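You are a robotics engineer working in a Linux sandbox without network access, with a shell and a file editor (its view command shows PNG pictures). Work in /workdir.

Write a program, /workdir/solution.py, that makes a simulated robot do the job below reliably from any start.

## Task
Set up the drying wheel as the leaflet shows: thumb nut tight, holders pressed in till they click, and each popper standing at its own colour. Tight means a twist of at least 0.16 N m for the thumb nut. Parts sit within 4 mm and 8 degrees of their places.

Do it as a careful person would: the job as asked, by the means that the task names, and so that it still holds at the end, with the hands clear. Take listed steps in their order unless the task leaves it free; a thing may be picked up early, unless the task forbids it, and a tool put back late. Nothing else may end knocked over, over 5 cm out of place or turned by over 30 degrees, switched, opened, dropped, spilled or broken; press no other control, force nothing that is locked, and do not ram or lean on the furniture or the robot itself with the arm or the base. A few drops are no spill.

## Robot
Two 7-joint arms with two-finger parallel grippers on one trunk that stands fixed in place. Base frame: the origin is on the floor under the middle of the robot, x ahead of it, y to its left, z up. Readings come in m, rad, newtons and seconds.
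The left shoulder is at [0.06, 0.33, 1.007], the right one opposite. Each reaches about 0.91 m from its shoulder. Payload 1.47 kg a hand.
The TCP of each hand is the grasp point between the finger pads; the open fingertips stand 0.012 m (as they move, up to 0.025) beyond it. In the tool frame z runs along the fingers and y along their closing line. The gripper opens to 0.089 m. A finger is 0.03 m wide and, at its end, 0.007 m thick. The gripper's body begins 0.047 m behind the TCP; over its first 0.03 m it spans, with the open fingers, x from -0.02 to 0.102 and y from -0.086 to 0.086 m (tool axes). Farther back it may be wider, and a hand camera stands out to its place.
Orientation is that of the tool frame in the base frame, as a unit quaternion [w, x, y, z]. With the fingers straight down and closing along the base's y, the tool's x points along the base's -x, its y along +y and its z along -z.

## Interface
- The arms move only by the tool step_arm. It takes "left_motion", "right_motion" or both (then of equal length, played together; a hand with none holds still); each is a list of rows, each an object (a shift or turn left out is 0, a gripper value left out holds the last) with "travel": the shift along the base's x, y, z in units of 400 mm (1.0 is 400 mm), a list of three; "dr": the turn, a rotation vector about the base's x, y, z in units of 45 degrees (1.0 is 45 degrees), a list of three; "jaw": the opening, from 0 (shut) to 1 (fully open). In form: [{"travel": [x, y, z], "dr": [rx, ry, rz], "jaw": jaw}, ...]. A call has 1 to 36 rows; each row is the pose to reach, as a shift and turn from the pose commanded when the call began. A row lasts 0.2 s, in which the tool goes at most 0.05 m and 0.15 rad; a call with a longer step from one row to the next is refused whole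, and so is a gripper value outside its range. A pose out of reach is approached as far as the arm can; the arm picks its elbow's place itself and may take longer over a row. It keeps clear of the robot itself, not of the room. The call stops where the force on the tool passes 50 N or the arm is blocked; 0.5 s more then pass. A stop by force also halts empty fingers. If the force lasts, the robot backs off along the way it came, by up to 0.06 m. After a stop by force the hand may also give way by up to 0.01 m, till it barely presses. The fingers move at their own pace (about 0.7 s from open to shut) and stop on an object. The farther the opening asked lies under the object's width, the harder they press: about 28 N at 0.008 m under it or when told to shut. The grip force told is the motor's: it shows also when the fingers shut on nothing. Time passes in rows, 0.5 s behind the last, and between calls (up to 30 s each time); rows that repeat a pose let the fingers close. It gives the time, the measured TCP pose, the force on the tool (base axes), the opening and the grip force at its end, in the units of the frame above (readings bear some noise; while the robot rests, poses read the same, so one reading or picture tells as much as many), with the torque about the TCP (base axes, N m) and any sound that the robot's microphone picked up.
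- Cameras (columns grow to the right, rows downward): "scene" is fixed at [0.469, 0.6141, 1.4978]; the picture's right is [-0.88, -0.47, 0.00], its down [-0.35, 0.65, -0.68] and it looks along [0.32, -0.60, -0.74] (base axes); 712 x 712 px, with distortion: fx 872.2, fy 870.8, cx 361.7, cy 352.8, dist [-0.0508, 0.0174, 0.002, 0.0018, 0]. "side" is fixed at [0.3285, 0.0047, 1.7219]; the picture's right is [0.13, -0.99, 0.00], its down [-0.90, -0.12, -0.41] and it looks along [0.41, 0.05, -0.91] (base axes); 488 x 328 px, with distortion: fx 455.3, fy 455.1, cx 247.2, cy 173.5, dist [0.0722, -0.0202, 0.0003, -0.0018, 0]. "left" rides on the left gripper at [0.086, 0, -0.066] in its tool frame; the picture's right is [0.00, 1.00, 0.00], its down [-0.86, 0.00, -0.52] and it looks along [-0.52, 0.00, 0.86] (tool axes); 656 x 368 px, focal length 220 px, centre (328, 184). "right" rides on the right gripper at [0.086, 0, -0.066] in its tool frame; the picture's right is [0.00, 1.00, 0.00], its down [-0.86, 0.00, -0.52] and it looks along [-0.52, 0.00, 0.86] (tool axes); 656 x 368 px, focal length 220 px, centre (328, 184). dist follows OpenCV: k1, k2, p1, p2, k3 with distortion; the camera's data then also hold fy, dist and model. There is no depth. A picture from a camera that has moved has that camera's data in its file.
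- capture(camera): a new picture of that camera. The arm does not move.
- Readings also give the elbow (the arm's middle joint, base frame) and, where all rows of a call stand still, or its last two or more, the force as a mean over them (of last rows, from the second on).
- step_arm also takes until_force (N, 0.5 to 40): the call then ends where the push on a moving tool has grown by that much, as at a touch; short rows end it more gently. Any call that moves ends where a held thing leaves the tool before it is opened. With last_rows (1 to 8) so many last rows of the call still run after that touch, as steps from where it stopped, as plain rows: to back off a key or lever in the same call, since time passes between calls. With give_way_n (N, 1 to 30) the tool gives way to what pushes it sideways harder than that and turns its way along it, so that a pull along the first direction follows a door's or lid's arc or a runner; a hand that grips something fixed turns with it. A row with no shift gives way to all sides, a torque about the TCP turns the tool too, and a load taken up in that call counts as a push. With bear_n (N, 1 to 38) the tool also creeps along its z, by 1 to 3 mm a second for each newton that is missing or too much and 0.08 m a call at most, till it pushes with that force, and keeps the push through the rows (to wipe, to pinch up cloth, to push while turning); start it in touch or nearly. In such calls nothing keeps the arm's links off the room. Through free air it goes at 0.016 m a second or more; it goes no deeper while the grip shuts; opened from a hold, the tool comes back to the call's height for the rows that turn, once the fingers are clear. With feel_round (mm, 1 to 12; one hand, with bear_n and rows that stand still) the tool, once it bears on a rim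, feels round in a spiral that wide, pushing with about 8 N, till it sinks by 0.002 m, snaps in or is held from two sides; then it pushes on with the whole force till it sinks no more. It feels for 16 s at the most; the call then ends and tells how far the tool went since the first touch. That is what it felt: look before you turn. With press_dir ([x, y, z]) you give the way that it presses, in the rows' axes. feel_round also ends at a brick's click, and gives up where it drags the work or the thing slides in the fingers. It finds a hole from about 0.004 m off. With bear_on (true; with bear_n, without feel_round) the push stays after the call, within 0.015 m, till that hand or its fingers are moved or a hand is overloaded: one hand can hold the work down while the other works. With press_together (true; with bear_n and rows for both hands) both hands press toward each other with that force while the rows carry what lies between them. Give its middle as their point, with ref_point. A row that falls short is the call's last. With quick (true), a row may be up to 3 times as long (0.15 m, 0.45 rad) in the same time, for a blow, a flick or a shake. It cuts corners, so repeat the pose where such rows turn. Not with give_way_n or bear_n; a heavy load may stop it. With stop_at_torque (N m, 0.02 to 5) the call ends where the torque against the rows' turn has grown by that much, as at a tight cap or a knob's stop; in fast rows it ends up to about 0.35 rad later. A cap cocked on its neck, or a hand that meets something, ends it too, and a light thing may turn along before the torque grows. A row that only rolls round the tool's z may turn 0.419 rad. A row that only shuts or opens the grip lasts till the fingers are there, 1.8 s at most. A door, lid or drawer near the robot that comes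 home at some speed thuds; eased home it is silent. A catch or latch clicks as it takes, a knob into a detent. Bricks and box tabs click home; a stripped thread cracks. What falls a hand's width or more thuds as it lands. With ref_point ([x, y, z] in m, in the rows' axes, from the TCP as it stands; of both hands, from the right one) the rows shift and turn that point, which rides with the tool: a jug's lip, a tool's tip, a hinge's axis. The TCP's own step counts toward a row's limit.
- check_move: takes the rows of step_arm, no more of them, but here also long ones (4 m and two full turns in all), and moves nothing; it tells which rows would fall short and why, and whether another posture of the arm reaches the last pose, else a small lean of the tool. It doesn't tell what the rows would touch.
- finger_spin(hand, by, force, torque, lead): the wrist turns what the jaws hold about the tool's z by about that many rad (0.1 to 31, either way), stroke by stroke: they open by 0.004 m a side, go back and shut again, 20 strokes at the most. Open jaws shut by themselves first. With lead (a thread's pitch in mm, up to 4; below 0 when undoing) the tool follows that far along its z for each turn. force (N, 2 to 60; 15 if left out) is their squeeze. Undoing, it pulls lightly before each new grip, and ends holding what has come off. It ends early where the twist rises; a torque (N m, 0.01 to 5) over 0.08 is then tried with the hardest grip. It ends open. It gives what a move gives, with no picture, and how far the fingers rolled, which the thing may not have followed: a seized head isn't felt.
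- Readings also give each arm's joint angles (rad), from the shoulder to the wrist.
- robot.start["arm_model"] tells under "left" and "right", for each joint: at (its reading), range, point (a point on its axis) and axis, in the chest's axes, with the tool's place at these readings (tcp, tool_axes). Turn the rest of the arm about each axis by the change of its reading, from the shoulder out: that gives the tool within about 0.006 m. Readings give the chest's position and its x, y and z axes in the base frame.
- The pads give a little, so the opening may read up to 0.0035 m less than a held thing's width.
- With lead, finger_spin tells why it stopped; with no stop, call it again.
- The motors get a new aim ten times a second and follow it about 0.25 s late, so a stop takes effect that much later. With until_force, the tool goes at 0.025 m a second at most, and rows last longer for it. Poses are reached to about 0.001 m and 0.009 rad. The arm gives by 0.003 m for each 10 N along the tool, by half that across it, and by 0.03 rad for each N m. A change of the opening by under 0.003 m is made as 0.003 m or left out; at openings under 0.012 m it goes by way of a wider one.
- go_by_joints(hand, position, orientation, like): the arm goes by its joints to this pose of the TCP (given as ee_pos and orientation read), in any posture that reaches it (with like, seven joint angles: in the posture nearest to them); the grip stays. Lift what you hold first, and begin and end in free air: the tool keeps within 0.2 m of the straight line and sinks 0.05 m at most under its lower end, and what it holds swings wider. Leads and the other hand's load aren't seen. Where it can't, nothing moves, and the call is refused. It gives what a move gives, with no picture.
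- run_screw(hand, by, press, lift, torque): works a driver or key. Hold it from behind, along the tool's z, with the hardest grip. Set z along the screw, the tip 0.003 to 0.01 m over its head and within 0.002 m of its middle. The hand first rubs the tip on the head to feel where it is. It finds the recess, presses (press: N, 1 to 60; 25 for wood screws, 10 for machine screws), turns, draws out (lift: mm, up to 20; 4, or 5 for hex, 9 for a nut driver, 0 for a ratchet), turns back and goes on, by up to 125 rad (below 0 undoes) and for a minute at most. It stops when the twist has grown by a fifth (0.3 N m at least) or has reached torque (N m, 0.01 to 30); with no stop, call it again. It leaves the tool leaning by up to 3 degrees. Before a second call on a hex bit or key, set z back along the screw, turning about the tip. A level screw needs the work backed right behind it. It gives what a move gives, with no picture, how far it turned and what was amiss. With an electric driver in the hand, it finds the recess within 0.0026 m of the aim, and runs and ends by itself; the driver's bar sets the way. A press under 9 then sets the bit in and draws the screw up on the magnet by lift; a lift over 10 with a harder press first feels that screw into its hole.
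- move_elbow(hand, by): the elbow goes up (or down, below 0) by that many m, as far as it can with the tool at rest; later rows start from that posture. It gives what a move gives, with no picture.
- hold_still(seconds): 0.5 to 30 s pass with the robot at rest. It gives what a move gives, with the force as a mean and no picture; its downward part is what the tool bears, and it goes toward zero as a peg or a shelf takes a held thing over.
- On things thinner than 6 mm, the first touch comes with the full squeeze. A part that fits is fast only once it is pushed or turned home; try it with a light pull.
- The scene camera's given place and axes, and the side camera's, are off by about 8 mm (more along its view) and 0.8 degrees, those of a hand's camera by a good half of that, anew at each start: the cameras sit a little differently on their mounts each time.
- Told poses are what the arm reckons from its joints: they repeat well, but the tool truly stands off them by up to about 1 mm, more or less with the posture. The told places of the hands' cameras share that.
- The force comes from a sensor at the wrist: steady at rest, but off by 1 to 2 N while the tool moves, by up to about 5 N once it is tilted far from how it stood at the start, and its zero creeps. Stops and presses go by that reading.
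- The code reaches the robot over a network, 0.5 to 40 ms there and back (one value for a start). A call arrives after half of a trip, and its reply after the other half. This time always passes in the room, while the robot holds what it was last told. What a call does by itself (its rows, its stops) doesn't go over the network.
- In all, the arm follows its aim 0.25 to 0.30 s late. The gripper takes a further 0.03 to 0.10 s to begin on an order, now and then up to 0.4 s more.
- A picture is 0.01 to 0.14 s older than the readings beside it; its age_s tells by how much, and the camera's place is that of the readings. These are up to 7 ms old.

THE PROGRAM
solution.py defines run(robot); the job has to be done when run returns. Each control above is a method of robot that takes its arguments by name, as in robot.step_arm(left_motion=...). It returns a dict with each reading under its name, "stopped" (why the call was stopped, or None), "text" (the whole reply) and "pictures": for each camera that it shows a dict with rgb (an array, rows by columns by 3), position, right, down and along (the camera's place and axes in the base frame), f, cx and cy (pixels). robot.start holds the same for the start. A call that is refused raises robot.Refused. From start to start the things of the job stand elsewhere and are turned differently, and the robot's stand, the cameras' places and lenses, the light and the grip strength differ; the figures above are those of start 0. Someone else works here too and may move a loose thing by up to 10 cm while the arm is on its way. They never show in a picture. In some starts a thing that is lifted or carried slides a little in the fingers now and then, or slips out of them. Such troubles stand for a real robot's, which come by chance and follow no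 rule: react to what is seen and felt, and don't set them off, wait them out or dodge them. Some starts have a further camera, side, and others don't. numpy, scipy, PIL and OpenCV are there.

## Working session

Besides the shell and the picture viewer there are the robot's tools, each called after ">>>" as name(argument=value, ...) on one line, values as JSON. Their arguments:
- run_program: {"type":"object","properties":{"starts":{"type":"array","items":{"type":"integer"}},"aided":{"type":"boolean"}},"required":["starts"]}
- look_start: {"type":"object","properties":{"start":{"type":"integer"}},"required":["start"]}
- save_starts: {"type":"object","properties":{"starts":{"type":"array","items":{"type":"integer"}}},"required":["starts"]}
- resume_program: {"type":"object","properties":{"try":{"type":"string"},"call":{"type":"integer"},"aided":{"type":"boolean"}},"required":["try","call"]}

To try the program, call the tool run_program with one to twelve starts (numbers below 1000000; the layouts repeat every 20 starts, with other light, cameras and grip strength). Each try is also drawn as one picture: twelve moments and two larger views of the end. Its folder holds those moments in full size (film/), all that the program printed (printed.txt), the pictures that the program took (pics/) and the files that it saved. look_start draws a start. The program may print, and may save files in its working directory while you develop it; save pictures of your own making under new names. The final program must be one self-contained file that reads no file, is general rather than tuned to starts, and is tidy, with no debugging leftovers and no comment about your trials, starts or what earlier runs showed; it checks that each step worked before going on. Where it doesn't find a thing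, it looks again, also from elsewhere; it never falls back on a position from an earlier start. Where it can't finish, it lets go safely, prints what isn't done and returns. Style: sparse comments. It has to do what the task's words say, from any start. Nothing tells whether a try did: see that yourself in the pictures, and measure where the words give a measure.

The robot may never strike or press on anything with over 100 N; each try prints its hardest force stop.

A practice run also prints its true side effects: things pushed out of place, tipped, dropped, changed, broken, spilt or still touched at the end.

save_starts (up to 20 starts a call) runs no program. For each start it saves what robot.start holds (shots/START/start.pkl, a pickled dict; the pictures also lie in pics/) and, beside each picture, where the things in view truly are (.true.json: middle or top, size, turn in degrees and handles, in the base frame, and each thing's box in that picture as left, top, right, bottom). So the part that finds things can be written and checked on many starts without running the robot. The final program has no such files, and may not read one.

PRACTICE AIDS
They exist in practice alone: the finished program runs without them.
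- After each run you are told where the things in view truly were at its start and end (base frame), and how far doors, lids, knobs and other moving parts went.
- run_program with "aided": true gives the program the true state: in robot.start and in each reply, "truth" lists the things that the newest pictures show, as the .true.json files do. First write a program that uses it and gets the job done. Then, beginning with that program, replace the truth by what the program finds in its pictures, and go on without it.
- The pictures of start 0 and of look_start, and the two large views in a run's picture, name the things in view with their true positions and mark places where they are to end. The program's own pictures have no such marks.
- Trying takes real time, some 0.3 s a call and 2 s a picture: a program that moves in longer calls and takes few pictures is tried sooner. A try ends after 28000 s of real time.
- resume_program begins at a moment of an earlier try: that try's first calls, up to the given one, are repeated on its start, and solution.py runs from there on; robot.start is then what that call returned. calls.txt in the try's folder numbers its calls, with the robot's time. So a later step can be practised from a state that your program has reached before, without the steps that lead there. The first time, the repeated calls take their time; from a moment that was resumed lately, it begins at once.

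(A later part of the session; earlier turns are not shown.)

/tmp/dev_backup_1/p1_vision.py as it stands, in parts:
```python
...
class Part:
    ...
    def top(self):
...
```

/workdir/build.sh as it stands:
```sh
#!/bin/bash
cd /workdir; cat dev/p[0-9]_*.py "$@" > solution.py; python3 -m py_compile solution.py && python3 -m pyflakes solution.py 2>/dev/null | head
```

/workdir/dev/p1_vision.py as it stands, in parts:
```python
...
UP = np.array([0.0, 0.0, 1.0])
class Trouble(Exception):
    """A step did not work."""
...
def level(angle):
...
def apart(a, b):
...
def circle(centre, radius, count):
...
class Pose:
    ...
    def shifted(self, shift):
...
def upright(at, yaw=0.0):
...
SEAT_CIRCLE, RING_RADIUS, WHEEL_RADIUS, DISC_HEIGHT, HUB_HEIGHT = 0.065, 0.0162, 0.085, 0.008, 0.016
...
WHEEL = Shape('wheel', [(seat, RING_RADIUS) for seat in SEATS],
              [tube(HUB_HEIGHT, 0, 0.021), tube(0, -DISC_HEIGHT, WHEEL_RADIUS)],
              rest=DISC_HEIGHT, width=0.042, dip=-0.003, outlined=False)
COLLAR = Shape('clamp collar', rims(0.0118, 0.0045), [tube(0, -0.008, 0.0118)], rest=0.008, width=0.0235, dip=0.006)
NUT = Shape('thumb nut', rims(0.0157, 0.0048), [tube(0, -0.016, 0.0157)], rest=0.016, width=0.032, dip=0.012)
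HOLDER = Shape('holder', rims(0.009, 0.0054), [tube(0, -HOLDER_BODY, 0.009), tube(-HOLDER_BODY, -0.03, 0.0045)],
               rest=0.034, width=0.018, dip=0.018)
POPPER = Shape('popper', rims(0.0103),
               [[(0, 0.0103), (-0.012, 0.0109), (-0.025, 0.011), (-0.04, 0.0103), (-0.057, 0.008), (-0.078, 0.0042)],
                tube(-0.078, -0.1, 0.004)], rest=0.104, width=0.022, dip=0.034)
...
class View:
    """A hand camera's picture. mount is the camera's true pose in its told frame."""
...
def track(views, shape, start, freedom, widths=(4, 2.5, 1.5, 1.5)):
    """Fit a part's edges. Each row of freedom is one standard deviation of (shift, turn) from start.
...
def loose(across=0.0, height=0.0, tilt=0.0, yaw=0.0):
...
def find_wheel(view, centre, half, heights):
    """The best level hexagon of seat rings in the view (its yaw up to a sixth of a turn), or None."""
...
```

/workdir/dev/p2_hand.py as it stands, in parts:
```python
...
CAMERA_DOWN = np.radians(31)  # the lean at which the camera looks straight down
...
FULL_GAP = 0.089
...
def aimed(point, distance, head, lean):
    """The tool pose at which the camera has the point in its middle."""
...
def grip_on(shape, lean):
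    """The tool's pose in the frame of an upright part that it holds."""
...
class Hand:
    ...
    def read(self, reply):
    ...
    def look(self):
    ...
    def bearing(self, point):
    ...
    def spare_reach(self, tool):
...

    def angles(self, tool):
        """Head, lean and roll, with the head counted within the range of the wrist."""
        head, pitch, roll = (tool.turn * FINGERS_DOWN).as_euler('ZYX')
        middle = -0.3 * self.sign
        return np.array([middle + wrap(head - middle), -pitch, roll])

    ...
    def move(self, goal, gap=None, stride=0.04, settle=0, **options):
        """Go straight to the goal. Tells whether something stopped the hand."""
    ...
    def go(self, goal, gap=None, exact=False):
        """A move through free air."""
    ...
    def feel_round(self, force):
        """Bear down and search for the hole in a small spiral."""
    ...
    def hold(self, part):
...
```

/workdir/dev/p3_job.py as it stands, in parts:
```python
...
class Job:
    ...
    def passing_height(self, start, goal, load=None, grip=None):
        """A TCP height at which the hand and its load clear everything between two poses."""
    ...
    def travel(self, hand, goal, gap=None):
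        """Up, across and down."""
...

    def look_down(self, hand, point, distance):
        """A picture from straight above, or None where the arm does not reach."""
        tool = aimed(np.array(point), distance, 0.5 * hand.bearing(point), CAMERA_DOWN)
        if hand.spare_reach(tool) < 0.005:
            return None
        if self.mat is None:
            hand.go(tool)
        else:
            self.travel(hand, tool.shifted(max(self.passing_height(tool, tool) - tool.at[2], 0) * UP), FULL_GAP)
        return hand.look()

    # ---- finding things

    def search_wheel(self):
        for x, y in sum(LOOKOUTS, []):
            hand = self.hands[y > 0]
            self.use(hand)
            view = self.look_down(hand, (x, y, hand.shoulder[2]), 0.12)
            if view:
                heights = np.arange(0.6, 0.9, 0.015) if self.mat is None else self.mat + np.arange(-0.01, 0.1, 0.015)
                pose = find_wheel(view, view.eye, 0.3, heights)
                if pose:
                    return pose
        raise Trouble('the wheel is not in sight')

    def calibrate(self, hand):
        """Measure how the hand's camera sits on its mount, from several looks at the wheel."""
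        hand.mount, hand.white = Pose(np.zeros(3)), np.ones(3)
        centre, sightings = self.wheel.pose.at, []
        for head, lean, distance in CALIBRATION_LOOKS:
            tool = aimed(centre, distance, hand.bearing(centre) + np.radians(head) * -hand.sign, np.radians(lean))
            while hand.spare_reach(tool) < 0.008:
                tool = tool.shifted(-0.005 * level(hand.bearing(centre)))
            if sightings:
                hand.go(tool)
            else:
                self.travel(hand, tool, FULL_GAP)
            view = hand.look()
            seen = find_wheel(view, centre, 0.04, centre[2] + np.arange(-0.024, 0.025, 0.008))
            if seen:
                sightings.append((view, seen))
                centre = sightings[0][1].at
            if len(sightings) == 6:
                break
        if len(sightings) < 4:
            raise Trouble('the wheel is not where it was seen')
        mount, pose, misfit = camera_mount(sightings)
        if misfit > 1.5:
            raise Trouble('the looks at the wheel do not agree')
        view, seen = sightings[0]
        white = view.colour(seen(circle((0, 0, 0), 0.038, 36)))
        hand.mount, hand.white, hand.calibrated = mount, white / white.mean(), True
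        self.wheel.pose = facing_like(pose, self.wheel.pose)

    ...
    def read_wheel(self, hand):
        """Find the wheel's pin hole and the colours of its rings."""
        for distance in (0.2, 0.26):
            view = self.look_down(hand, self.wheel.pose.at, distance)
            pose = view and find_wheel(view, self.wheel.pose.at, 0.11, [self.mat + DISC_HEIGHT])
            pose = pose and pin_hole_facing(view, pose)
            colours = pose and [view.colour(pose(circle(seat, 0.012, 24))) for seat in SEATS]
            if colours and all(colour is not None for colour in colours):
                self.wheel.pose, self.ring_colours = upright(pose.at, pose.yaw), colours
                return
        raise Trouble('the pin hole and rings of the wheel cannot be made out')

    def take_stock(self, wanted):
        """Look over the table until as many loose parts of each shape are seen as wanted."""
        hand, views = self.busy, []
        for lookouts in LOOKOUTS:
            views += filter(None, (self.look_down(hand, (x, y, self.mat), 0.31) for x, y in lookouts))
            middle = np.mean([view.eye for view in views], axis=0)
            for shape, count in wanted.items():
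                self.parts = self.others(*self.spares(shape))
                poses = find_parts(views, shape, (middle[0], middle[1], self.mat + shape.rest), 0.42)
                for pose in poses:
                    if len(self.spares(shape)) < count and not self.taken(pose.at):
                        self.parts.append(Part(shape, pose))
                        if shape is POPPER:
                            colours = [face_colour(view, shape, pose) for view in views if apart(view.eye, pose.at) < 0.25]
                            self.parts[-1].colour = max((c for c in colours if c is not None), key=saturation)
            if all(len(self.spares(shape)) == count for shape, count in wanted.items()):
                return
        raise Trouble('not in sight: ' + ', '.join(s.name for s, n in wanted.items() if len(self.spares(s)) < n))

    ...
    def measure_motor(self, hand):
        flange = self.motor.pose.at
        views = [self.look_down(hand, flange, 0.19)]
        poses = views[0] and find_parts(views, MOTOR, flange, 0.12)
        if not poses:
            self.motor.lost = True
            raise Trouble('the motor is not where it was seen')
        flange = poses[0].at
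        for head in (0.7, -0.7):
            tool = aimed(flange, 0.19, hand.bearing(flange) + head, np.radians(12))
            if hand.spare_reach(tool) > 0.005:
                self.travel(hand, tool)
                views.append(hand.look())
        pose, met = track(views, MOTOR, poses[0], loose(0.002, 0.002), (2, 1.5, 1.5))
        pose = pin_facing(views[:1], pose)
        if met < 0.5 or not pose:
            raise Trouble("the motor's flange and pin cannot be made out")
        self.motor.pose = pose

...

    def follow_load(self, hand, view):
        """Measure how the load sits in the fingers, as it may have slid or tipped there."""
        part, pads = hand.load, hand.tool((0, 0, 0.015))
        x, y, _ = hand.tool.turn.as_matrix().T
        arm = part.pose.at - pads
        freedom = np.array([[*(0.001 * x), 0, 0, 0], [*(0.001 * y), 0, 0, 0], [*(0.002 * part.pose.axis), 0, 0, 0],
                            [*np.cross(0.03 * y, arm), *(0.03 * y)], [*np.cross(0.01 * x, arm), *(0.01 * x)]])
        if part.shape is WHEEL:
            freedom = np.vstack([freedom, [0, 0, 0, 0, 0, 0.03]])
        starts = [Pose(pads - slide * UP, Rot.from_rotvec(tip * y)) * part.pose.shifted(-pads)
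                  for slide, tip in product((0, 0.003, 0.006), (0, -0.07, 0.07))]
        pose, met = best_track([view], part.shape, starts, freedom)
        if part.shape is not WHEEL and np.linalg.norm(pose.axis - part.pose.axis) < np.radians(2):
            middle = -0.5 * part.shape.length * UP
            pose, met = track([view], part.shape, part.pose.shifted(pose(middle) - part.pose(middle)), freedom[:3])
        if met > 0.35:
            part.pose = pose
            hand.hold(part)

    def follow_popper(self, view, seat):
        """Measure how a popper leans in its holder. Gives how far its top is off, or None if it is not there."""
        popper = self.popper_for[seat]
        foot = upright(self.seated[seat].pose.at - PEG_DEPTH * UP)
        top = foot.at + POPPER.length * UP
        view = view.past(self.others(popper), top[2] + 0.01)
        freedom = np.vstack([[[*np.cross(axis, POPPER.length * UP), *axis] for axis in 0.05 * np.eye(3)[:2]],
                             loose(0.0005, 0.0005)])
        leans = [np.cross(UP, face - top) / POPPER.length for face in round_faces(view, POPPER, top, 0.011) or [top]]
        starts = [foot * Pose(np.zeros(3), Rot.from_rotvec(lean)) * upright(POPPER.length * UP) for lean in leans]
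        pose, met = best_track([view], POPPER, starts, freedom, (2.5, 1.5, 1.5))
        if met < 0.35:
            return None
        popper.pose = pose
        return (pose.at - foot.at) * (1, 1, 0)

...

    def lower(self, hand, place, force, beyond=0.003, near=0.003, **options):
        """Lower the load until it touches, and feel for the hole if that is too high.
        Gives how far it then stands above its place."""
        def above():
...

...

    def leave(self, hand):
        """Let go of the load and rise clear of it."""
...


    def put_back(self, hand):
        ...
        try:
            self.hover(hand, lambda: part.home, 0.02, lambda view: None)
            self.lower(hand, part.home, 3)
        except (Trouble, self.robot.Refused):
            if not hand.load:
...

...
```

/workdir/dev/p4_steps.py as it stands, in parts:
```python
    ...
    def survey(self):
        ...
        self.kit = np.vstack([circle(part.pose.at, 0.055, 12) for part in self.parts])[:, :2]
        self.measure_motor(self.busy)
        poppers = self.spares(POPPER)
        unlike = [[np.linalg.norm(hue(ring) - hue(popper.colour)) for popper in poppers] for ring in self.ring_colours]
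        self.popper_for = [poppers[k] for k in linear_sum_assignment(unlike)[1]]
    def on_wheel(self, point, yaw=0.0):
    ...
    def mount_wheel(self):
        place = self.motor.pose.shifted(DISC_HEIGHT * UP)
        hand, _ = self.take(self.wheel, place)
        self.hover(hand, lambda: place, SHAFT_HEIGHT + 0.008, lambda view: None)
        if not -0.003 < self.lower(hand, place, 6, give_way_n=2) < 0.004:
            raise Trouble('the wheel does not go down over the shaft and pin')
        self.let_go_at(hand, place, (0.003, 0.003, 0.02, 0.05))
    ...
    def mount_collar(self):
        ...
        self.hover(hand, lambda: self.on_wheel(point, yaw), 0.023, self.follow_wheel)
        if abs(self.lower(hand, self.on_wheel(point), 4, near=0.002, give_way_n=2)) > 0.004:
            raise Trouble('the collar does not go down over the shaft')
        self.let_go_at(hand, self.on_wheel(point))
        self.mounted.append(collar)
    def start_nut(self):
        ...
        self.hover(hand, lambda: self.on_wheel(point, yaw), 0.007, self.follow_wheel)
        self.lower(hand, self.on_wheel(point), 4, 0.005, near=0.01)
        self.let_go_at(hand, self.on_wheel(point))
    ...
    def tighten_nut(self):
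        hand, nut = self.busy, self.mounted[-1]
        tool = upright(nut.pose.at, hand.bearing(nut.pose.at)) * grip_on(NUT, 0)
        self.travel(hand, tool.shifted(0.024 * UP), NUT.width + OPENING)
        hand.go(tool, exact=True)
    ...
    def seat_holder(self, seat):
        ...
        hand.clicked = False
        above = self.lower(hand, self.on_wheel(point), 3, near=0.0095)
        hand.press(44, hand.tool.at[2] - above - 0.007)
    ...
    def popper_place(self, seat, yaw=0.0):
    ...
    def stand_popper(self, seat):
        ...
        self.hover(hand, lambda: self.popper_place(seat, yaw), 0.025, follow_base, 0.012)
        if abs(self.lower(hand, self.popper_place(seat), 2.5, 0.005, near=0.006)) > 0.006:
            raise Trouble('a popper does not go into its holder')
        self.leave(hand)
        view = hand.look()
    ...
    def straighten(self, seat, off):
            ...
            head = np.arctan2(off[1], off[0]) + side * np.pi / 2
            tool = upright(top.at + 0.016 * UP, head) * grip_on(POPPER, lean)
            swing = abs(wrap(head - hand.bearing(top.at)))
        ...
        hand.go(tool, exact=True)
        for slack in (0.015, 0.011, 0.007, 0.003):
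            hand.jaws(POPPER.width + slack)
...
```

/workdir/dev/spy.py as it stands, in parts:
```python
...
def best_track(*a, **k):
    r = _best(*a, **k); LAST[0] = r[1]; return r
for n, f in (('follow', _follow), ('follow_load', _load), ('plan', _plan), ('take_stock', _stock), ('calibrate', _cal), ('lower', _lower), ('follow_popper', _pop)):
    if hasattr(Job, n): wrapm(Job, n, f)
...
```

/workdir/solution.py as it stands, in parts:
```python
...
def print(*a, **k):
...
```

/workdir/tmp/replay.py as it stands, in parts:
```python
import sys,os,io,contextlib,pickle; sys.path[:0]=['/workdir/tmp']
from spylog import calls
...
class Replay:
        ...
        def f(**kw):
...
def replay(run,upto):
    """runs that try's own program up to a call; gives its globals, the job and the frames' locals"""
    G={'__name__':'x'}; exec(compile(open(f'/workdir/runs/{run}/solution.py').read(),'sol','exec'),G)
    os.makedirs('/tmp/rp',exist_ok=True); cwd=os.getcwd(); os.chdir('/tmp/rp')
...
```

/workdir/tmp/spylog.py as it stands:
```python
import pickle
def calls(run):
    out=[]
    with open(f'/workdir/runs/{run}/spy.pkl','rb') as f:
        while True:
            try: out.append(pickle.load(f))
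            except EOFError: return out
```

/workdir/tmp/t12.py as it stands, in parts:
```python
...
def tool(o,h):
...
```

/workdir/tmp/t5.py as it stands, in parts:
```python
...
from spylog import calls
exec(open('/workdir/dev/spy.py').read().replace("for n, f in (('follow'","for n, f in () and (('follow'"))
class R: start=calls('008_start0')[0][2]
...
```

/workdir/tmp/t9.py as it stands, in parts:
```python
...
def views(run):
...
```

```bash
cd /workdir; sed -n '1,/=== start_nut/p' runs/023_start5/log.txt | grep -v STOCK | cut -c1-300; for s in 3 5; do echo; grep -E 'lean|=== insp' runs/023_start$s/log.txt | tr '\n' ' ' | sed 's/  */ /g; s/lean //g'; done
```

```text
=== survey call 0
  #1 l 3.3 {'hand': 'left', 'position': [0.5376682445628029, 0.47766010333066977, 1.037], 'orientation': [0.0, 1.0, 0.0, 0.0], 'like': [-0.3, 0.4, 0, 1.4, 0, 1.3, 0]} [0.5375, 0.4785, 1.0367] F [0.1, -0.1, -0.2] M [0.01, 0.0, -0.01] gap 0.0888  
  #2 r 6.5 {'hand': 'right', 'position': [0.5376682445628029, -0.47786010333066975, 1.037], 'orientation': [0.0, 1.0, 0.0, 0.0], 'like': [-0.3, 0.4, 0, 1.4, 0, 1.3, 0]} [0.5375, -0.4785, 1.0363] F [0.2, 0.0, 0.0] M [-0.01, 0.03, 0.0] gap 0.0888  
CAL right [-1.8, -1.3, -1.9] [-0.2, 0.6, 0.1] wheel [756.6, -154.4, 757.9] 0.2 white [1.0728 1.021  0.9062]
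  #19 r 28.1 {} [0.7461, -0.1491, 0.8993] F [0.4, -0.2, 0.1] M [0.04, 0.06, 0.01] gap 0.0888  ['right hand out of reach, approached as far as the arm can: row 1 (row 1: the arm is stretched; short by 0.001 m and 0.105 rad)']
  TRUTH [('eel', 756, -155, 761, -150, 0), ('lar', 596, -110, 753, -90, 0), ('nut', 596, -185, 757, -90, 0)]
  TRUTH [('eel', 756, -155, 761, -150, 0), ('lar', 596, -110, 753, -90, 0), ('nut', 596, -185, 757, -90, 0)]
!!! Trouble: the right hand fell short of its goal
=== survey call 21
SAVED survey call 45
=== mount_wheel call 45
PLAN wheel [756.6, -154.6, 757.5] -> [676.8, 25.1, 818.1] cost 1.61 right [12.0, -35.9, 22.7]
  #48 follow wheel True met 1.00 [756.5, -154.4, 757.8] d [-0.1, 0.2, 0.3] yaw 120.2 tilt 0.0
  #52 follow wheel True met 1.00 [756.4, -154.5, 758.1] d [-0.1, -0.1, 0.3] yaw 120.2 tilt 0.0
  #58 load wheel met 1.00 d(tool) [0.3, 0.2, 0.3] rot [-0.0, -0.1, -0.1] gap 0.0414 ('ERR', [0.0, -0.0, 1.1], 0)
  #61 r 86.3 {'until_force': 6, 'give_way_n': 2} [0.674, 0.0238, 0.8488] F [0.0, -0.2, 0.6] M [0.02, 0.0, 0.01] gap 0.0414 TOUCH 34 
  lower -> 1.9
  #64 follow wheel True met 1.00 [677.0, 25.2, 819.7] d [0.1, 0.1, -0.2] yaw 179.0 tilt 0.1
SAVED mount_wheel call 64
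=== mount_collar call 64
PLAN clamp collar [596.4, -110.0, 757.2] -> [677.0, 25.2, 843.7] cost 0.96 left [4.0, 0.6, -26.3]
CAL left [4.4, 0.6, 14.2] [-0.1, 0.3, 0.0] wheel [677.5, 25.6, 820.0] 178.7 white [1.0814 1.017  0.9015]
  #81 follow clamp collar True met 0.75 [596.5, -109.1, 757.2] d [0.1, 1.0, 0.0] yaw 0.0 tilt 0.0
  #85 follow clamp collar True met 0.71 [596.2, -109.2, 757.0] d [-0.3, -0.1, -0.2] yaw 0.0 tilt 0.0
  #91 load clamp collar met 0.76 d(tool) [-0.8, -0.3, 1.9] rot [0.1, -3.9, -0.0] gap 0.0241 ('ERR', [-0.6, 1.7, -1.6], 0)
  #91 follow wheel True met 1.00 [677.5, 25.5, 819.8] d [0.0, -0.1, -0.1] yaw 178.7 tilt 0.2
  #94 l 129.9 {'until_force': 4, 'give_way_n': 2} [0.6762, 0.0256, 0.8805] F [-0.2, 0.3, 0.3] M [-0.04, -0.03, 0.0] gap 0.0241 TOUCH 8 
  #95 l 131.0 {'until_force': 4, 'give_way_n': 2} [0.6762, 0.0256, 0.8805] F [-0.3, 0.0, 0.6] M [0.01, -0.03, 0.0] gap 0.0241 TOUCH 3 
  #96 l 140.5 {'bear_n': 8, 'feel_round': 3} [0.6755, 0.0259, 0.8741] F [0.5, -0.2, 0.7] M [0.02, 0.0, 0.0] gap 0.0241 stopped in row 5 (left hand): it sank and bears again, or is held from two sides; the commanded pose is now the measured one ['the left tool went since the first touch: [-0.0011, 0.
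  lower -> 8.3
  TRUTH [('eel', 677, 25, 823, -91, 0), ('lar', 678, 24, 851, -117, 40), ('nut', 596, -185, 757, -90, 0)]
  TRUTH [('eel', 677, 25, 823, -91, 0), ('lar', 678, 24, 851, -117, 40), ('nut', 596, -185, 757, -90, 0)]
SAVED trouble98 call 98
!!! Trouble: the collar does not go down over the shaft
  #102 load clamp collar met 0.54 d(tool) [-0.4, -0.3, -0.5] rot [0.0, -4.9, -0.0] gap 0.0241 ('ERR', [-1.6, 1.5, -2.8], 40)
  #105 l 150.3 {'until_force': 3} [0.5941, -0.1105, 0.7813] F [0.1, -0.1, 0.5] M [0.0, -0.02, 0.0] gap 0.0241 TOUCH 14 
  lower -> 2.9
=== mount_collar call 107
PLAN clamp collar [596.9, -109.8, 759.9] -> [677.4, 25.5, 843.8] cost 0.66 left [4.0, 0.7, -26.2]
  #111 follow clamp collar True met 0.56 [596.9, -110.6, 759.5] d [-0.0, -0.8, -0.3] yaw 0.9 tilt 0.3
  #115 follow clamp collar True met 0.46 [596.2, -110.7, 759.2] d [-0.6, -0.1, -0.3] yaw 0.9 tilt 0.3
  #121 load clamp collar met 0.66 d(tool) [-0.8, -0.1, 0.7] rot [-0.0, -0.0, 0.0] gap 0.0241 ('ERR', [1.3, 0.0, 1.5], 1)
  #121 follow wheel True met 1.00 [677.6, 25.5, 819.7] d [0.1, -0.0, -0.2] yaw 178.7 tilt 0.2
  #124 l 173.4 {'until_force': 4, 'give_way_n': 2} [0.6769, 0.0254, 0.8657] F [0.1, 0.0, 0.7] M [-0.02, -0.03, -0.01] gap 0.0241 TOUCH 18 
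  lower -> 0.9
  #127 follow clamp collar True met 0.71 [678.0, 25.5, 844.4] d [0.5, 0.4, -0.2] yaw -26.2 tilt 0.1
SAVED mount_collar call 127
=== start_nut call 127

 #319 2 [0.5, -0.1] #338 3 [1.4, -0.0] #359 1 [-2.5, 5.9] #380 4 [1.3, -4.2] #400 0 [6.8, -4.6] #421 5 [0.2, -1.2] === inspect call 421 #424 2 [3.0, 5.5] #424 3 [7.6, 0.8] #424 1 [1.7, 6.0] #424 4 [3.8, -6.8] #424 0 [6.7, -5.0] #424 5 [0.5, -1.6] #480 2 [-0.6, 0.1] #480 3 [-0.2, -0.3] #480 1 [-3.2, 4.3] #480 4 [4.0, -6.8] #480 0 [1.0, -0.1] #480 5 [0.6, -1.6] #504 2 [-0.6, 0.1] #504 3 [-0.1, -0.3] #504 1 [-0.5, 1.4] #504 4 [3.9, -6.7] #504 0 [0.9, -0.3] #504 5 [0.5, -1.5] #518 2 [-0.7, 0.1] #518 3 [-0.1, -0.4] #518 1 [-0.5, 1.3] #518 4 [0.2, -0.8] #518 0 [0.7, -0.2] #518 5 [0.5, -1.4] 
 #352 3 [0.3, -0.3] #374 2 [0.3, -0.7] #394 4 [0.5, 7.7] #414 1 [2.2, -4.5] #434 5 [0.6, -0.3] #454 0 [5.3, 5.1] === inspect call 454 #457 3 [-0.2, -0.4] #457 2 [-0.4, -0.4] #457 4 [-1.1, 7.8] #457 1 [2.4, -5.4] #457 5 [0.4, -0.5] #457 0 [5.6, 5.0] #493 3 [-0.2, -0.4] #493 2 [-0.4, -0.3] #493 4 [-1.5, 8.0] #493 1 [-0.2, -0.4] #493 5 [0.5, -0.6] #493 0 [6.6, -4.1] #519 3 [-0.2, -0.5] #519 2 [-0.4, -0.4] #519 4 [-0.4, 0.5] #519 1 [-0.2, -0.2] #519 5 [0.5, -0.8] #519 0 [3.9, 1.5] #533 3 [-0.2, -0.4] #533 2 [-0.4, -0.4] #533 4 [-0.4, 0.6] #533 1 [-0.1, -0.3] #533 5 [0.7, -0.6] #533 0 [1.7, -0.1] 
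```

```bash
cd /workdir; grep -E '===|follow wheel' runs/023_start5/log.txt | sed -E 's/.*follow wheel True met [0-9.]+ (\[[^]]*\]).*yaw ([-0-9.]+).*/\1 \2/' | sed -n '5,45p' | tr '\n' ' '; echo; sed -n '/=== start_nut/,/SAVED tighten/p' runs/023_start5/log.txt | cut -c1-260; grep -B2 -A8 'collar False' runs/020_start6/log.txt | cut -c1-160
```

```text
[756.4, -154.5, 758.1] 120.2 [677.0, 25.2, 819.7] 179.0 === mount_collar call 64 [677.5, 25.5, 819.8] 178.7 === mount_collar call 107 [677.6, 25.5, 819.7] 178.7 === start_nut call 127 [677.6, 25.5, 819.7] 178.7 === tighten_nut call 147 [678.4, 24.8, 819.6] 178.8 === seat_holder 3 call 157 [678.5, 25.1, 819.8] 178.8 [678.3, 24.9, 819.8] 178.4 === seat_holder 2 call 185 [678.3, 24.5, 819.5] 178.4 [678.8, 24.8, 819.6] 177.5 === seat_holder 4 call 215 [678.4, 24.6, 819.7] 177.5 [678.2, 23.8, 819.8] 178.5 === seat_holder 1 call 246 [678.7, 23.8, 819.9] 178.5 [679.0, 23.9, 819.8] 178.3 === seat_holder 5 call 274 [678.7, 23.6, 819.6] 178.4 [678.7, 24.2, 819.9] 178.6 === seat_holder 0 call 302 [678.9, 24.3, 819.9] 178.7 [678.9, 24.3, 819.9] 179.8 === stand_popper 3 call 331 [678.9, 24.7, 819.7] 179.7 [679.0, 24.7, 819.7] 179.4 === stand_popper 2 call 352 [679.0, 24.5, 820.0] 179.4 [679.2, 24.6, 819.8] 179.1 === stand_popper 4 call 374 [679.1, 24.4, 819.7] 179.0 [678.6, 24.4, 819.8] 177.9 === stand_popper 1 call 394 [679.1, 24.4, 819.9] 178.0 [679.2, 24.7, 820.0] 178.1 === stand_popper 5 call 414 
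=== start_nut call 127
PLAN thumb nut [596.8, -185.1, 764.9] -> [677.4, 25.4, 867.7] cost 2.46 left [12.0, -43.8, -26.2]
  #131 follow thumb nut True met 0.57 [597.1, -184.1, 765.0] d [0.3, 1.0, 0.1] yaw 0.0 tilt 0.0
  #135 follow thumb nut True met 0.53 [597.0, -184.1, 765.1] d [-0.1, 0.0, 0.2] yaw 0.0 tilt 0.0
  #141 load thumb nut met 0.54 d(tool) [-1.1, -0.7, 1.0] rot [0.0, 0.0, 0.0] gap 0.0318 ('ERR', [-0.2, 1.6, -1.7], 1)
  #141 follow wheel True met 1.00 [677.6, 25.5, 819.7] d [0.0, 0.0, 0.1] yaw 178.7 tilt 0.1
  #144 l 195.9 {'until_force': 4} [0.6748, 0.0264, 0.8838] F [0.3, 0.0, 0.5] M [-0.01, -0.01, -0.01] gap 0.0318 TOUCH 9 
  lower -> -0.3
  #147 follow thumb nut True met 0.51 [678.0, 25.0, 864.6] d [-0.1, -0.4, -2.8] yaw -26.5 tilt 0.4
SAVED start_nut call 147
=== tighten_nut call 147
  #152 l 268.5 {'hand': 'left', 'by': 31, 'force': 15, 'torque': 0.25, 'lead': 1.25} [0.6778, 0.0243, 0.8731] F [-0.3, 0.0, -0.2] M [0.0, -0.06, -0.01] gap 0.0477  ['fingers rolled: 18.675', 'strokes: 7']
  #153 l 330.5 {'hand': 'left', 'by': 31, 'force': 15, 'torque': 0.25, 'lead': 1.25} [0.6778, 0.0241, 0.871] F [-0.3, 0.4, 0.0] M [-0.06, -0.05, -0.01] gap 0.0477  ['fingers rolled: 15.708', 'strokes: 6']
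  #154 l 365.7 {'hand': 'left', 'by': 31, 'force': 15, 'torque': 0.25, 'lead': 1.25} [0.6778, 0.0245, 0.8702] F [0.0, 0.5, 0.0] M [-0.07, -0.02, 0.0] gap 0.0477 the twist at the wrist rose to the torque asked for ['fingers rolled: 4.939', 'strokes: 4', 'stoppe
  #157 follow wheel True met 1.00 [678.4, 24.8, 819.6] d [0.8, -0.7, -0.1] yaw 178.8 tilt 0.1
  #157 follow thumb nut True met 0.62 [678.1, 25.1, 858.1] d [-0.3, 0.4, -4.5] yaw 0.0 tilt 0.1
SAVED tighten_nut call 157
PLAN clamp collar [595.9, -110.1, 757.8] -> [676.4, 25.2, 843.9] cost 0.96 left [4.0, 0.6, -26.3]
CAL left [-1.3, -1.7, 1.7] [-0.1, 0.2, 0.2] wheel [677.0, 24.7, 818.9] 179.7 white [1.0197 1.0159 0.9645]
  #76 follow clamp collar False met 0.00 [595.9, -110.1, 757.8] d [0.0, 0.0, 0.0] yaw 0.0 tilt 0.0
PLAN clamp collar [550.8, -60.1, 757.7] -> [676.4, 25.2, 843.9] cost 1.89 left [0.0, -148.5, -26.3]
  #82 follow clamp collar True met 0.82 [549.7, -60.1, 757.8] d [-1.1, -0.0, 0.1] yaw 0.0 tilt 0.0
  #86 follow clamp collar True met 0.66 [549.4, -60.3, 757.9] d [-0.3, -0.1, 0.1] yaw 0.0 tilt 0.0
  #92 load clamp collar met 0.61 d(tool) [-0.2, 0.1, -0.3] rot [-0.0, -0.0, 0.0] gap 0.0227 ('ERR', [0.7, -0.1, 1.8], 0)
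  #92 follow wheel True met 1.00 [676.7, 25.1, 819.2] d [-0.3, 0.4, 0.3] yaw 179.7 tilt 0.2
  #95 l 139.9 {'until_force': 4, 'give_way_n': 2} [0.6766, 0.025, 0.8629] F [-0.5, 0.2, 1.2] M [-0.02, -0.04, 0.0] gap 0.0224 TOUCH 18 
  lower -> 1.1
  #98 follow clamp collar True met 0.64 [676.7, 25.0, 843.4] d [0.4, -0.1, -0.9] yaw -26.6 tilt 0.3
```

```bash
cd /workdir; cat > tmp/t22.py <<'E'
# collect (view, prior pose, tool, truth, wheel estimate) at each follow_load / pre-grip follow
import sys,os,io,contextlib,pickle,numpy as np
sys.path[:0]=['/workdir/tmp']
from replay import Replay, Stop
out=[]
for run in sys.argv[1:]:
    G={'__name__':'x'}; exec(compile(open(f'/workdir/runs/{run}/solution.py').read(),'sol','exec'),G)
    os.makedirs('/tmp/rp',exist_ok=True); os.chdir('/tmp/rp')
    J=G['Job']; f=J.follow_load; P=lambda p:(p.at.copy(),p.turn.as_quat())
    def g(job,hand,view,f=f,run=run):
        rec=dict(run=run,n=job.robot.n,shape=hand.load.shape.name,prior=P(hand.load.pose),tool=P(hand.tool),gap=hand.gap,truth=job.robot.truth,
                 view={**{k:v for k,v in view.__dict__.items() if k!='told'},'rgb':view.rgb.astype(np.float16)},wheel=P(job.wheel.pose))
        out.append(rec); f(job,hand,view); rec['old']=P(hand.load.pose)
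    J.follow_load=g
    try:
        with contextlib.redirect_stdout(io.StringIO()): G['run'](Replay(run,10**6))
    except (Stop,AssertionError) as e: print(run,'stop',repr(e))
    print(run,len(out))
pickle.dump(out,open('/workdir/tmp/loads.pkl','wb'))
E
time python3 tmp/t22.py 020_start2 020_start6 020_start7 023_start3 023_start5
cat > tmp/t23.py <<'E'
import sys,pickle,numpy as np
G={}; exec(''.join(open('/workdir/dev/'+f).read() for f in ('p1_vision.py','p2_hand.py')),G)
globals().update({k:v for k,v in G.items() if not k.startswith('__')})
np.set_printoptions(precision=1,suppress=True,linewidth=200)
L=pickle.load(open('/workdir/tmp/loads.pkl','rb'))
S={s.name:s for s in (WHEEL,COLLAR,NUT,HOLDER,POPPER)}; Q=lambda p:Pose(p[0],Rot.from_quat(p[1]))
def view_of(r):
    v=View.__new__(View); v.__dict__.update(r['view']); v.rgb=v.rgb.astype(np.float32); return v
def err(r,pose):
    sh=S[r['shape']]; mid=pose((0,0,(sh.crown+(0.006 if sh is POPPER else 0)-sh.length)/2))
    t=min(r['truth'],key=lambda t:np.linalg.norm(np.array(t['centre'])-mid)); return mid-t['centre'],t['tilt']
if __name__=='__main__':
    res={}
    for r in L:
        sh=S[r['shape']]
        if sh is WHEEL: continue
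        v=view_of(r); tool=Q(r['tool']); prior=Q(r['prior']); x,y,_=tool.turn.as_matrix().T
        if err(r,prior)[1]>5: continue
        w,_=track([v],WHEEL,Q(r['wheel']),loose(0.002,0.001,0.01,0.06))
        we=w.at-[t for t in r['truth'] if 'wheel' in t['name']][0]['centre']
        fr=np.array([[*(0.001*y),0,0,0],[0,0,0.002,0,0,0],[*(0.001*level(np.arctan2(x[1],x[0]))),0,0,0]])
        alts={'prior':prior,'old':Q(r['old']),'y':track([v],sh,prior,fr[:1])[0],'yz':track([v],sh,prior,fr[:2])[0],'yx':track([v],sh,prior,fr[[0,2]])[0]}
        h=level(np.arctan2(x[1],x[0]))
        for k,p in alts.items():
            e=err(r,p)[0]; rel=e-we
            res.setdefault((r['shape'],k),[]).append([e@h,e@y,e[2],rel@h,rel@y])
    for k,v in sorted(res.items()):
        v=np.array(v)*1000; print('%-24s'%(k,),len(v),'mean',v.mean(0),'rms',np.sqrt((v**2).mean(0)).round(2).tolist(),'max',np.abs(v).max(0))
E
python3 tmp/t23.py
```

```text
020_start2 15
020_start6 30
020_start7 45
023_start3 61
023_start5 78
('clamp collar', 'old')  7 mean [-0.2 -0.4 -0.3 -0.3 -0.2] rms [0.9, 0.58, 1.83, 0.94, 0.56] max [1.3 1.2 2.7 1.5 1. ]
('clamp collar', 'prior') 7 mean [ 0.3 -0.4  0.4  0.2 -0.2] rms [0.97, 0.49, 1.38, 0.87, 0.47] max [2.  0.8 2.3 1.6 0.7]
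('clamp collar', 'y')    7 mean [ 0.3 -0.4  0.4  0.2 -0.2] rms [0.97, 0.55, 1.38, 0.87, 0.41] max [2.  1.  2.3 1.6 0.7]
('clamp collar', 'yx')   7 mean [ 0.3 -0.4  0.4  0.1 -0.1] rms [0.87, 0.52, 1.38, 0.78, 0.55] max [1.7 1.  2.3 1.4 1. ]
('clamp collar', 'yz')   7 mean [ 0.3 -0.4  0.5  0.2 -0.2] rms [0.97, 0.54, 1.67, 0.87, 0.53] max [2.  1.1 2.6 1.6 0.9]
('holder', 'old')        30 mean [-0.5 -0.3 -0.8 -0.4 -0.1] rms [0.72, 0.66, 1.04, 0.74, 0.43] max [1.7 1.6 2.9 1.5 1. ]
('holder', 'prior')      30 mean [-0.2 -0.1 -0.4 -0.1  0.1] rms [0.71, 0.48, 0.58, 0.74, 0.52] max [1.5 1.  1.2 1.9 1.2]
('holder', 'y')          30 mean [-0.2 -0.3 -0.4 -0.1 -0.1] rms [0.71, 0.6, 0.58, 0.74, 0.4] max [1.5 1.5 1.2 1.9 0.9]
('holder', 'yx')         30 mean [-0.2 -0.3 -0.4 -0.1 -0. ] rms [0.63, 0.62, 0.58, 0.69, 0.4] max [1.3 1.5 1.2 1.3 0.9]
('holder', 'yz')         30 mean [-0.2 -0.3 -0.4 -0.1 -0.1] rms [0.71, 0.62, 0.76, 0.74, 0.41] max [1.5 1.5 2.1 1.9 0.9]
('popper', 'old')        30 mean [ 0.2 -0.3 -0.3  0.1 -0.1] rms [0.63, 0.58, 0.88, 0.58, 0.43] max [1.7 1.5 2.  1.5 1.1]
('popper', 'prior')      30 mean [ 0.2 -0.2  0.   0.   0.1] rms [0.56, 0.49, 0.61, 0.58, 0.45] max [1.5 1.1 1.2 1.3 1. ]
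('popper', 'y')          30 mean [ 0.2 -0.3  0.   0.  -0. ] rms [0.56, 0.57, 0.61, 0.58, 0.47] max [1.5 1.6 1.2 1.3 1.2]
('popper', 'yx')         30 mean [ 0.3 -0.3  0.   0.2 -0.1] rms [0.58, 0.6, 0.61, 0.56, 0.45] max [1.6 1.7 1.2 1.4 1.3]
('popper', 'yz')         30 mean [ 0.2 -0.3 -0.2  0.  -0.1] rms [0.56, 0.58, 0.94, 0.58, 0.45] max [1.5 1.8 2.3 1.3 1.3]
('thumb nut', 'old')     5 mean [-0.3 -0.4 -1.2 -0.2 -0.4] rms [0.51, 0.78, 1.49, 0.62, 0.63] max [0.8 1.3 2.4 1.2 0.9]
('thumb nut', 'prior')   5 mean [ 0.6 -0.2  0.1  0.7 -0.2] rms [0.73, 0.59, 0.6, 0.96, 0.48] max [1.1 1.1 1.2 1.4 0.9]
('thumb nut', 'y')       5 mean [ 0.6 -0.5  0.1  0.7 -0.5] rms [0.73, 0.8, 0.6, 0.96, 0.71] max [1.1 1.2 1.2 1.4 1.1]
('thumb nut', 'yx')      5 mean [ 0.5 -0.4  0.1  0.6 -0.5] rms [0.54, 0.78, 0.6, 0.76, 0.68] max [0.7 1.2 1.2 1.  1.1]
('thumb nut', 'yz')      5 mean [ 0.6 -0.4  0.   0.7 -0.5] rms [0.73, 0.77, 0.8, 0.96, 0.67] max [1.1 1.2 1.3 1.4 1.1]
real	1m16.791s
user	1m14.900s
sys	0m2.247s
```

```bash
cd /workdir; cat > tmp/t24.py <<'E'
import sys, numpy as np
sys.path.insert(0,'/workdir/tmp')
from spylog import calls
for run in sys.argv[1:]:
    try: C=calls(run)
    except Exception as e: continue
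    out=[]
    for i,(n,kw,o) in enumerate(C):
        if n=='step_arm' and 'snap' in o['text']:
            h='left' if 'left_motion' in kw else 'right'
            j=i
            while j>1 and 'until_force' not in C[j][1]: j-=1
            o0=C[j][2]; f0=C[j-1][2][h+'_contact_force'][2]
            p=o[h+'_ee_pos']; crit='*' if abs(p[0]-0.677)<0.02 else ' '
            out.append('%s%4.1fN/%4.1f/%4.1f'%(crit,C[i-1][2][h+'_contact_force'][2]-f0,(o0[h+'_ee_pos'][2]-C[i-1][2][h+'_ee_pos'][2])*1000,(o0[h+'_ee_pos'][2]-p[2])*1000))
    if out: print(run,' '.join(out))
E
python3 tmp/t24.py 017_start1 017_start4 019_start0 020_start2 020_start6 020_start7 023_start3 023_start5; python3 tmp/t20.py 019_start0 | awk '/at \[67[0-9]\.[0-9]* +(8|9)/{p=1;print;next} /^019/{p=0} p'
```

```text
017_start1  11.9N/ 3.6/ 6.6  20.3N/ 6.0/ 9.8 *15.8N/ 3.7/ 7.1 *17.1N/ 4.0/ 7.5  19.8N/ 4.3/ 7.6
017_start4  18.7N/ 4.1/ 7.7  19.4N/ 6.8/ 9.9 *15.7N/ 3.5/ 7.2 *14.5N/ 4.4/ 8.3  17.7N/ 4.4/ 8.3  23.0N/ 5.2/ 9.8
019_start0  16.3N/ 3.7/ 7.2 *26.1N/ 5.7/ 9.4 *22.3N/ 8.1/10.6  13.2N/ 2.8/ 6.1  20.4N/ 5.3/ 9.5
020_start2  19.5N/ 4.8/ 8.8  17.9N/ 5.0/ 9.8 *18.4N/ 4.5/ 7.8 *20.3N/ 4.6/ 7.7  15.8N/ 4.8/ 8.8  20.0N/ 4.5/ 8.8
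020_start6  22.5N/ 5.4/ 8.5  23.1N/ 2.7/ 9.4 *12.3N/ 3.8/ 6.9 *14.3N/ 4.1/ 7.3  24.7N/ 5.1/ 8.2  15.3N/ 3.8/ 7.3
020_start7  21.6N/ 6.2/10.0  20.4N/ 7.6/11.4 *22.1N/ 5.2/ 8.2 *20.5N/ 4.6/ 7.9  25.3N/ 5.3/ 8.7  18.4N/ 5.5/ 8.8
023_start3  26.0N/ 6.4/10.1  13.5N/ 3.4/ 7.2 *16.9N/ 1.3/ 8.4 *16.2N/ 3.9/ 7.7  12.6N/ 4.0/ 7.1  20.9N/ 5.3/ 9.2
023_start5  16.5N/ 4.0/ 7.9  21.8N/ 4.8/ 8.7 *25.3N/ 5.2/10.4 *16.3N/ 4.8/ 8.1  23.3N/ 5.3/10.9  22.8N/ 4.6/ 8.6
019_start0 236 left lean 1 at [676.2  88.6 843.9]
    227 d [ 0.6 -0.3 -6.7] rot [-0.   0.  -0.1] F [0.2 0.  1. ] M [2. 2. 2.] 
    228 d [ 0.9 -0.3 -7. ] rot [0. 0. 0.] F [-0.7  0.8  4. ] M [2. 7. 1.] 
    229 d [ 0.6 -0.1 -8.3] rot [-0.  -0.4 -0. ] F [0.  0.2 7.1] M [2. 5. 1.] 
    230 d [ 0.9 -0.1 -8.7] rot [-0.  -0.4 -0. ] F [-1.5  1.  10.7] M [ 4. 10. -1.] 
    231 d [ 1.  -0.1 -9.2] rot [-0.2 -0.7 -0. ] F [-1.5  1.  13.9] M [ 5.  8. -1.] 
    232 d [  1.2   0.1 -10.4] rot [-0.1 -0.8 -0. ] F [-1.7  1.9 16.8] M [ 8.  4. -1.] 
    233 d [  1.2   0.1 -10.9] rot [-0.2 -1.2 -0. ] F [-0.6  1.4 19.8] M [ 7. -2.  1.] 
    234 d [  1.7  -0.4 -11.4] rot [-0.3 -1.1 -0. ] F [-1.5  1.8 22.5] M [9. 3. 0.] 
    235 d [  1.4  -0.6 -14.8] rot [-0.5 -1.5  0.1] F [ 1.4 -0.2 22.3] M [9. 0. 3.] 
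    236 d [  1.4  -0.2 -17.3] rot [-0.7 -1.4 -0. ] F [ 0.3  0.9 24. ] M [-8.  2. -1.] SNAP
    237 d [  0.5   0.5 -15.9] rot [ 0.2  0.1 -0.1] F [-0.2 -0.4 -0.9] M [3. 2. 1.] 
    238 d [  1.   -0.3 -14.9] rot [ 0.   0.1 -0.1] F [0.2 0.2 0.1] M [-2.  3.  1.] 
```

```bash
cd /workdir; cat > tmp/ed.py <<'E'
def sub(path, start, end, new):
    s=open(path).read(); a=s.index(start); b=s.index(end, a) if end else len(s)
    open(path,'w').write(s[:a]+new+s[b:])
def rep(path, old, new):
    s=open(path).read(); assert s.count(old)==1,(path,old,s.count(old)); open(path,'w').write(s.replace(old,new))
V,H,J,S=['/workdir/dev/p%s.py'%n for n in ('1_vision','2_hand','3_job','4_steps')]
E
python3 - <<'E'
import sys; sys.path.insert(0,'/workdir/tmp')
from ed import *
sub(J,"    def follow_load(self","    def follow_popper(",'''    def follow_load(self, hand, view):
        """Measure how the load sits in the fingers, as it may have slid or tipped there."""
        part, pads = hand.load, hand.tool((0, 0, 0.015))
        x, y, _ = hand.tool.turn.as_matrix().T
        arm = part.pose.at - pads
        freedom = np.array([[*(0.001 * y), 0, 0, 0], [*(0.002 * UP), 0, 0, 0], [*(0.001 * x), 0, 0, 0],
                            [*np.cross(0.03 * y, arm), *(0.03 * y)], [*np.cross(0.01 * x, arm), *(0.01 * x)],
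                            [0, 0, 0, *(0.03 * part.pose.axis)]])
        starts = [Pose(pads - slide * UP, Rot.from_rotvec(tip * y)) * part.pose.shifted(-pads)
                  for tip, slide in product((0, -0.07, 0.07), (0, 0.003, 0.006))]
        pose, met = best_track([view], part.shape, starts, freedom if part.shape is WHEEL else freedom[:5])
        if part.shape is not WHEEL:
            slid, slid_met = best_track([view], part.shape, starts[:3], freedom[:2])
            alike = np.linalg.norm(pose.axis - slid.axis) < 0.035 and apart(pose.at, slid.at) < 0.002
            if alike or met < slid_met + 0.1:
                pose, met = slid, slid_met
        if met > 0.35:
            part.pose = pose
            hand.hold(part)

''')
sub(J,"    def lower(self","    def leave(",'''    def touch_down(self, hand, place, force, stride=0.0016, **options):
        """Lower the load until it touches. Gives how far it then stands above its place."""
        down = (place.at[2] - hand.load.pose.at[2] - 0.004) * UP
        hand.move(hand.tool.shifted(down), stride=stride, settle=2, until_force=force, **options)
        return hand.load.pose.at[2] - place.at[2]

    def insert(self, hand, place, near, **options):
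        """Lower a small load to within near of its place, tapping round for the hole if need be."""
        above = self.touch_down(hand, place, 3, **options)
        middle = hand.tool.shifted(0.002 * UP)
        for offset in [np.zeros(3), *circle((0, 0, 0), 0.0009, 6), *circle((0, 0, 0), 0.0018, 9)]:
            if above < near:
                break
            hand.go(hand.tool.shifted(0.002 * UP))
            hand.go(Pose(np.append(middle.at[:2], hand.tool.at[2]) + offset, middle.turn), exact=True)
            above = self.touch_down(hand, place, 2.5, 0.001, **options)
        if not -0.004 < above < near:
            raise Trouble('the %s does not go into its place' % hand.load.shape.name)
        return above

''')
rep(J,"            self.lower(hand, part.home, 3)\n","            self.insert(hand, part.home, 0.005)\n")
sub(J,"    def look_down(self","    # ---- finding things",'''    def look_down(self, hand, point, distance):
        """A picture from straight above, or from as near to that as the arm reaches."""
        tool = aimed(np.array(point), distance, 0.5 * hand.bearing(point), CAMERA_DOWN)
        if self.mat is None:
            hand.go(hand.within_reach(tool))
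        else:
            tool = tool.shifted(max(self.passing_height(tool, tool) - tool.at[2], 0) * UP)
            self.travel(hand, hand.within_reach(tool), FULL_GAP)
        return hand.look()

''')
rep(H,"    def angles(self",'''    def within_reach(self, tool):
        while self.spare_reach(tool) < 0.008:
            tool = tool.shifted(-0.005 * level(self.bearing(tool.at)))
        return tool

    def angles(self''')
rep(J,"""            tool = aimed(centre, distance, hand.bearing(centre) + np.radians(head) * -hand.sign, np.radians(lean))
            while hand.spare_reach(tool) < 0.008:
                tool = tool.shifted(-0.005 * level(hand.bearing(centre)))
""","""            head = hand.bearing(centre) - hand.sign * np.radians(head)
            tool = hand.within_reach(aimed(centre, distance, head, np.radians(lean)))
""")
rep(J,"""            if view:
                heights = np.arange(0.6, 0.9, 0.015) if self.mat is None else self.mat + np.arange(-0.01, 0.1, 0.015)
                pose = find_wheel(view, view.eye, 0.3, heights)
                if pose:
                    return pose
""","""            heights = np.arange(0.6, 0.9, 0.015) if self.mat is None else self.mat + np.arange(-0.01, 0.1, 0.015)
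            pose = find_wheel(view, view.eye, 0.3, heights)
            if pose:
                return pose
""")
rep(J,"pose = view and find_wheel(","pose = find_wheel(")
rep(J,"views += filter(None, (self.look_down(hand, (x, y, self.mat), 0.31) for x, y in lookouts))","views += [self.look_down(hand, (x, y, self.mat), 0.31) for x, y in lookouts]")
rep(J,"poses = views[0] and find_parts","poses = find_parts")
rep(J,"            self.motor.lost = True\n","")
rep(S,"        self.measure_motor(self.busy)\n","")
rep(S,"""        place = self.motor.pose.shifted(DISC_HEIGHT * UP)
        hand, _""","""        self.measure_motor(self.busy)
        place = self.motor.pose.shifted(DISC_HEIGHT * UP)
        hand, _""")
rep(S,"""        if not -0.003 < self.lower(hand, place, 6, give_way_n=2) < 0.004:
""","""        if self.touch_down(hand, place, 6, give_way_n=2) > 0.004:
            hand.feel_round(8)
        if not -0.003 < self.wheel.pose.at[2] - place.at[2] < 0.004:
""")
rep(S,"""        if abs(self.lower(hand, self.on_wheel(point), 4, near=0.002, give_way_n=2)) > 0.004:
            raise Trouble('the collar does not go down over the shaft')
""","""        self.insert(hand, self.on_wheel(point), 0.004, give_way_n=2)
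""")
rep(S,"self.lower(hand, self.on_wheel(point), 4, 0.005, near=0.01)","self.insert(hand, self.on_wheel(point), 0.005)")
rep(S,"self.lower(hand, self.on_wheel(point), 3, near=0.0095)","self.insert(hand, self.on_wheel(point), 0.0105)")
rep(S,"""        if abs(self.lower(hand, self.popper_place(seat), 2.5, 0.005, near=0.006)) > 0.006:
            raise Trouble('a popper does not go into its holder')
""","""        self.insert(hand, self.popper_place(seat), 0.006)
""")
rep(S,"tool = upright(top.at + 0.016 * UP, head)","tool = upright(top.at + 0.016 * UP - 0.1 * off, head)")
rep(S,"(0.015, 0.011, 0.007, 0.003)","(0.0145, 0.0105, 0.0065, 0.0025)")
rep(S,"""        tool = upright(nut.pose.at, hand.bearing(nut.pose.at)) * grip_on(NUT, 0)
""","""        middle = np.append((nut.pose.at + self.wheel.pose.at)[:2] / 2, nut.pose.at[2])
        tool = upright(middle, hand.bearing(middle)) * grip_on(NUT, 0)
""")
rep('/workdir/dev/spy.py',"('lower', _lower)","('touch_down', _lower)")
E
./build.sh dev/spy.py dev/exp3.py; grep -n 'lower ->' runs/023_start3/log.txt | sed 's/.*-> //' | tr '\n' ' '
```

```text
1.5 -2.9 -1.2 5.7 5.5 5.6 5.7 5.3 7.3 -0.4 -0.0 -1.8 -1.5 -0.2 -1.4 
```

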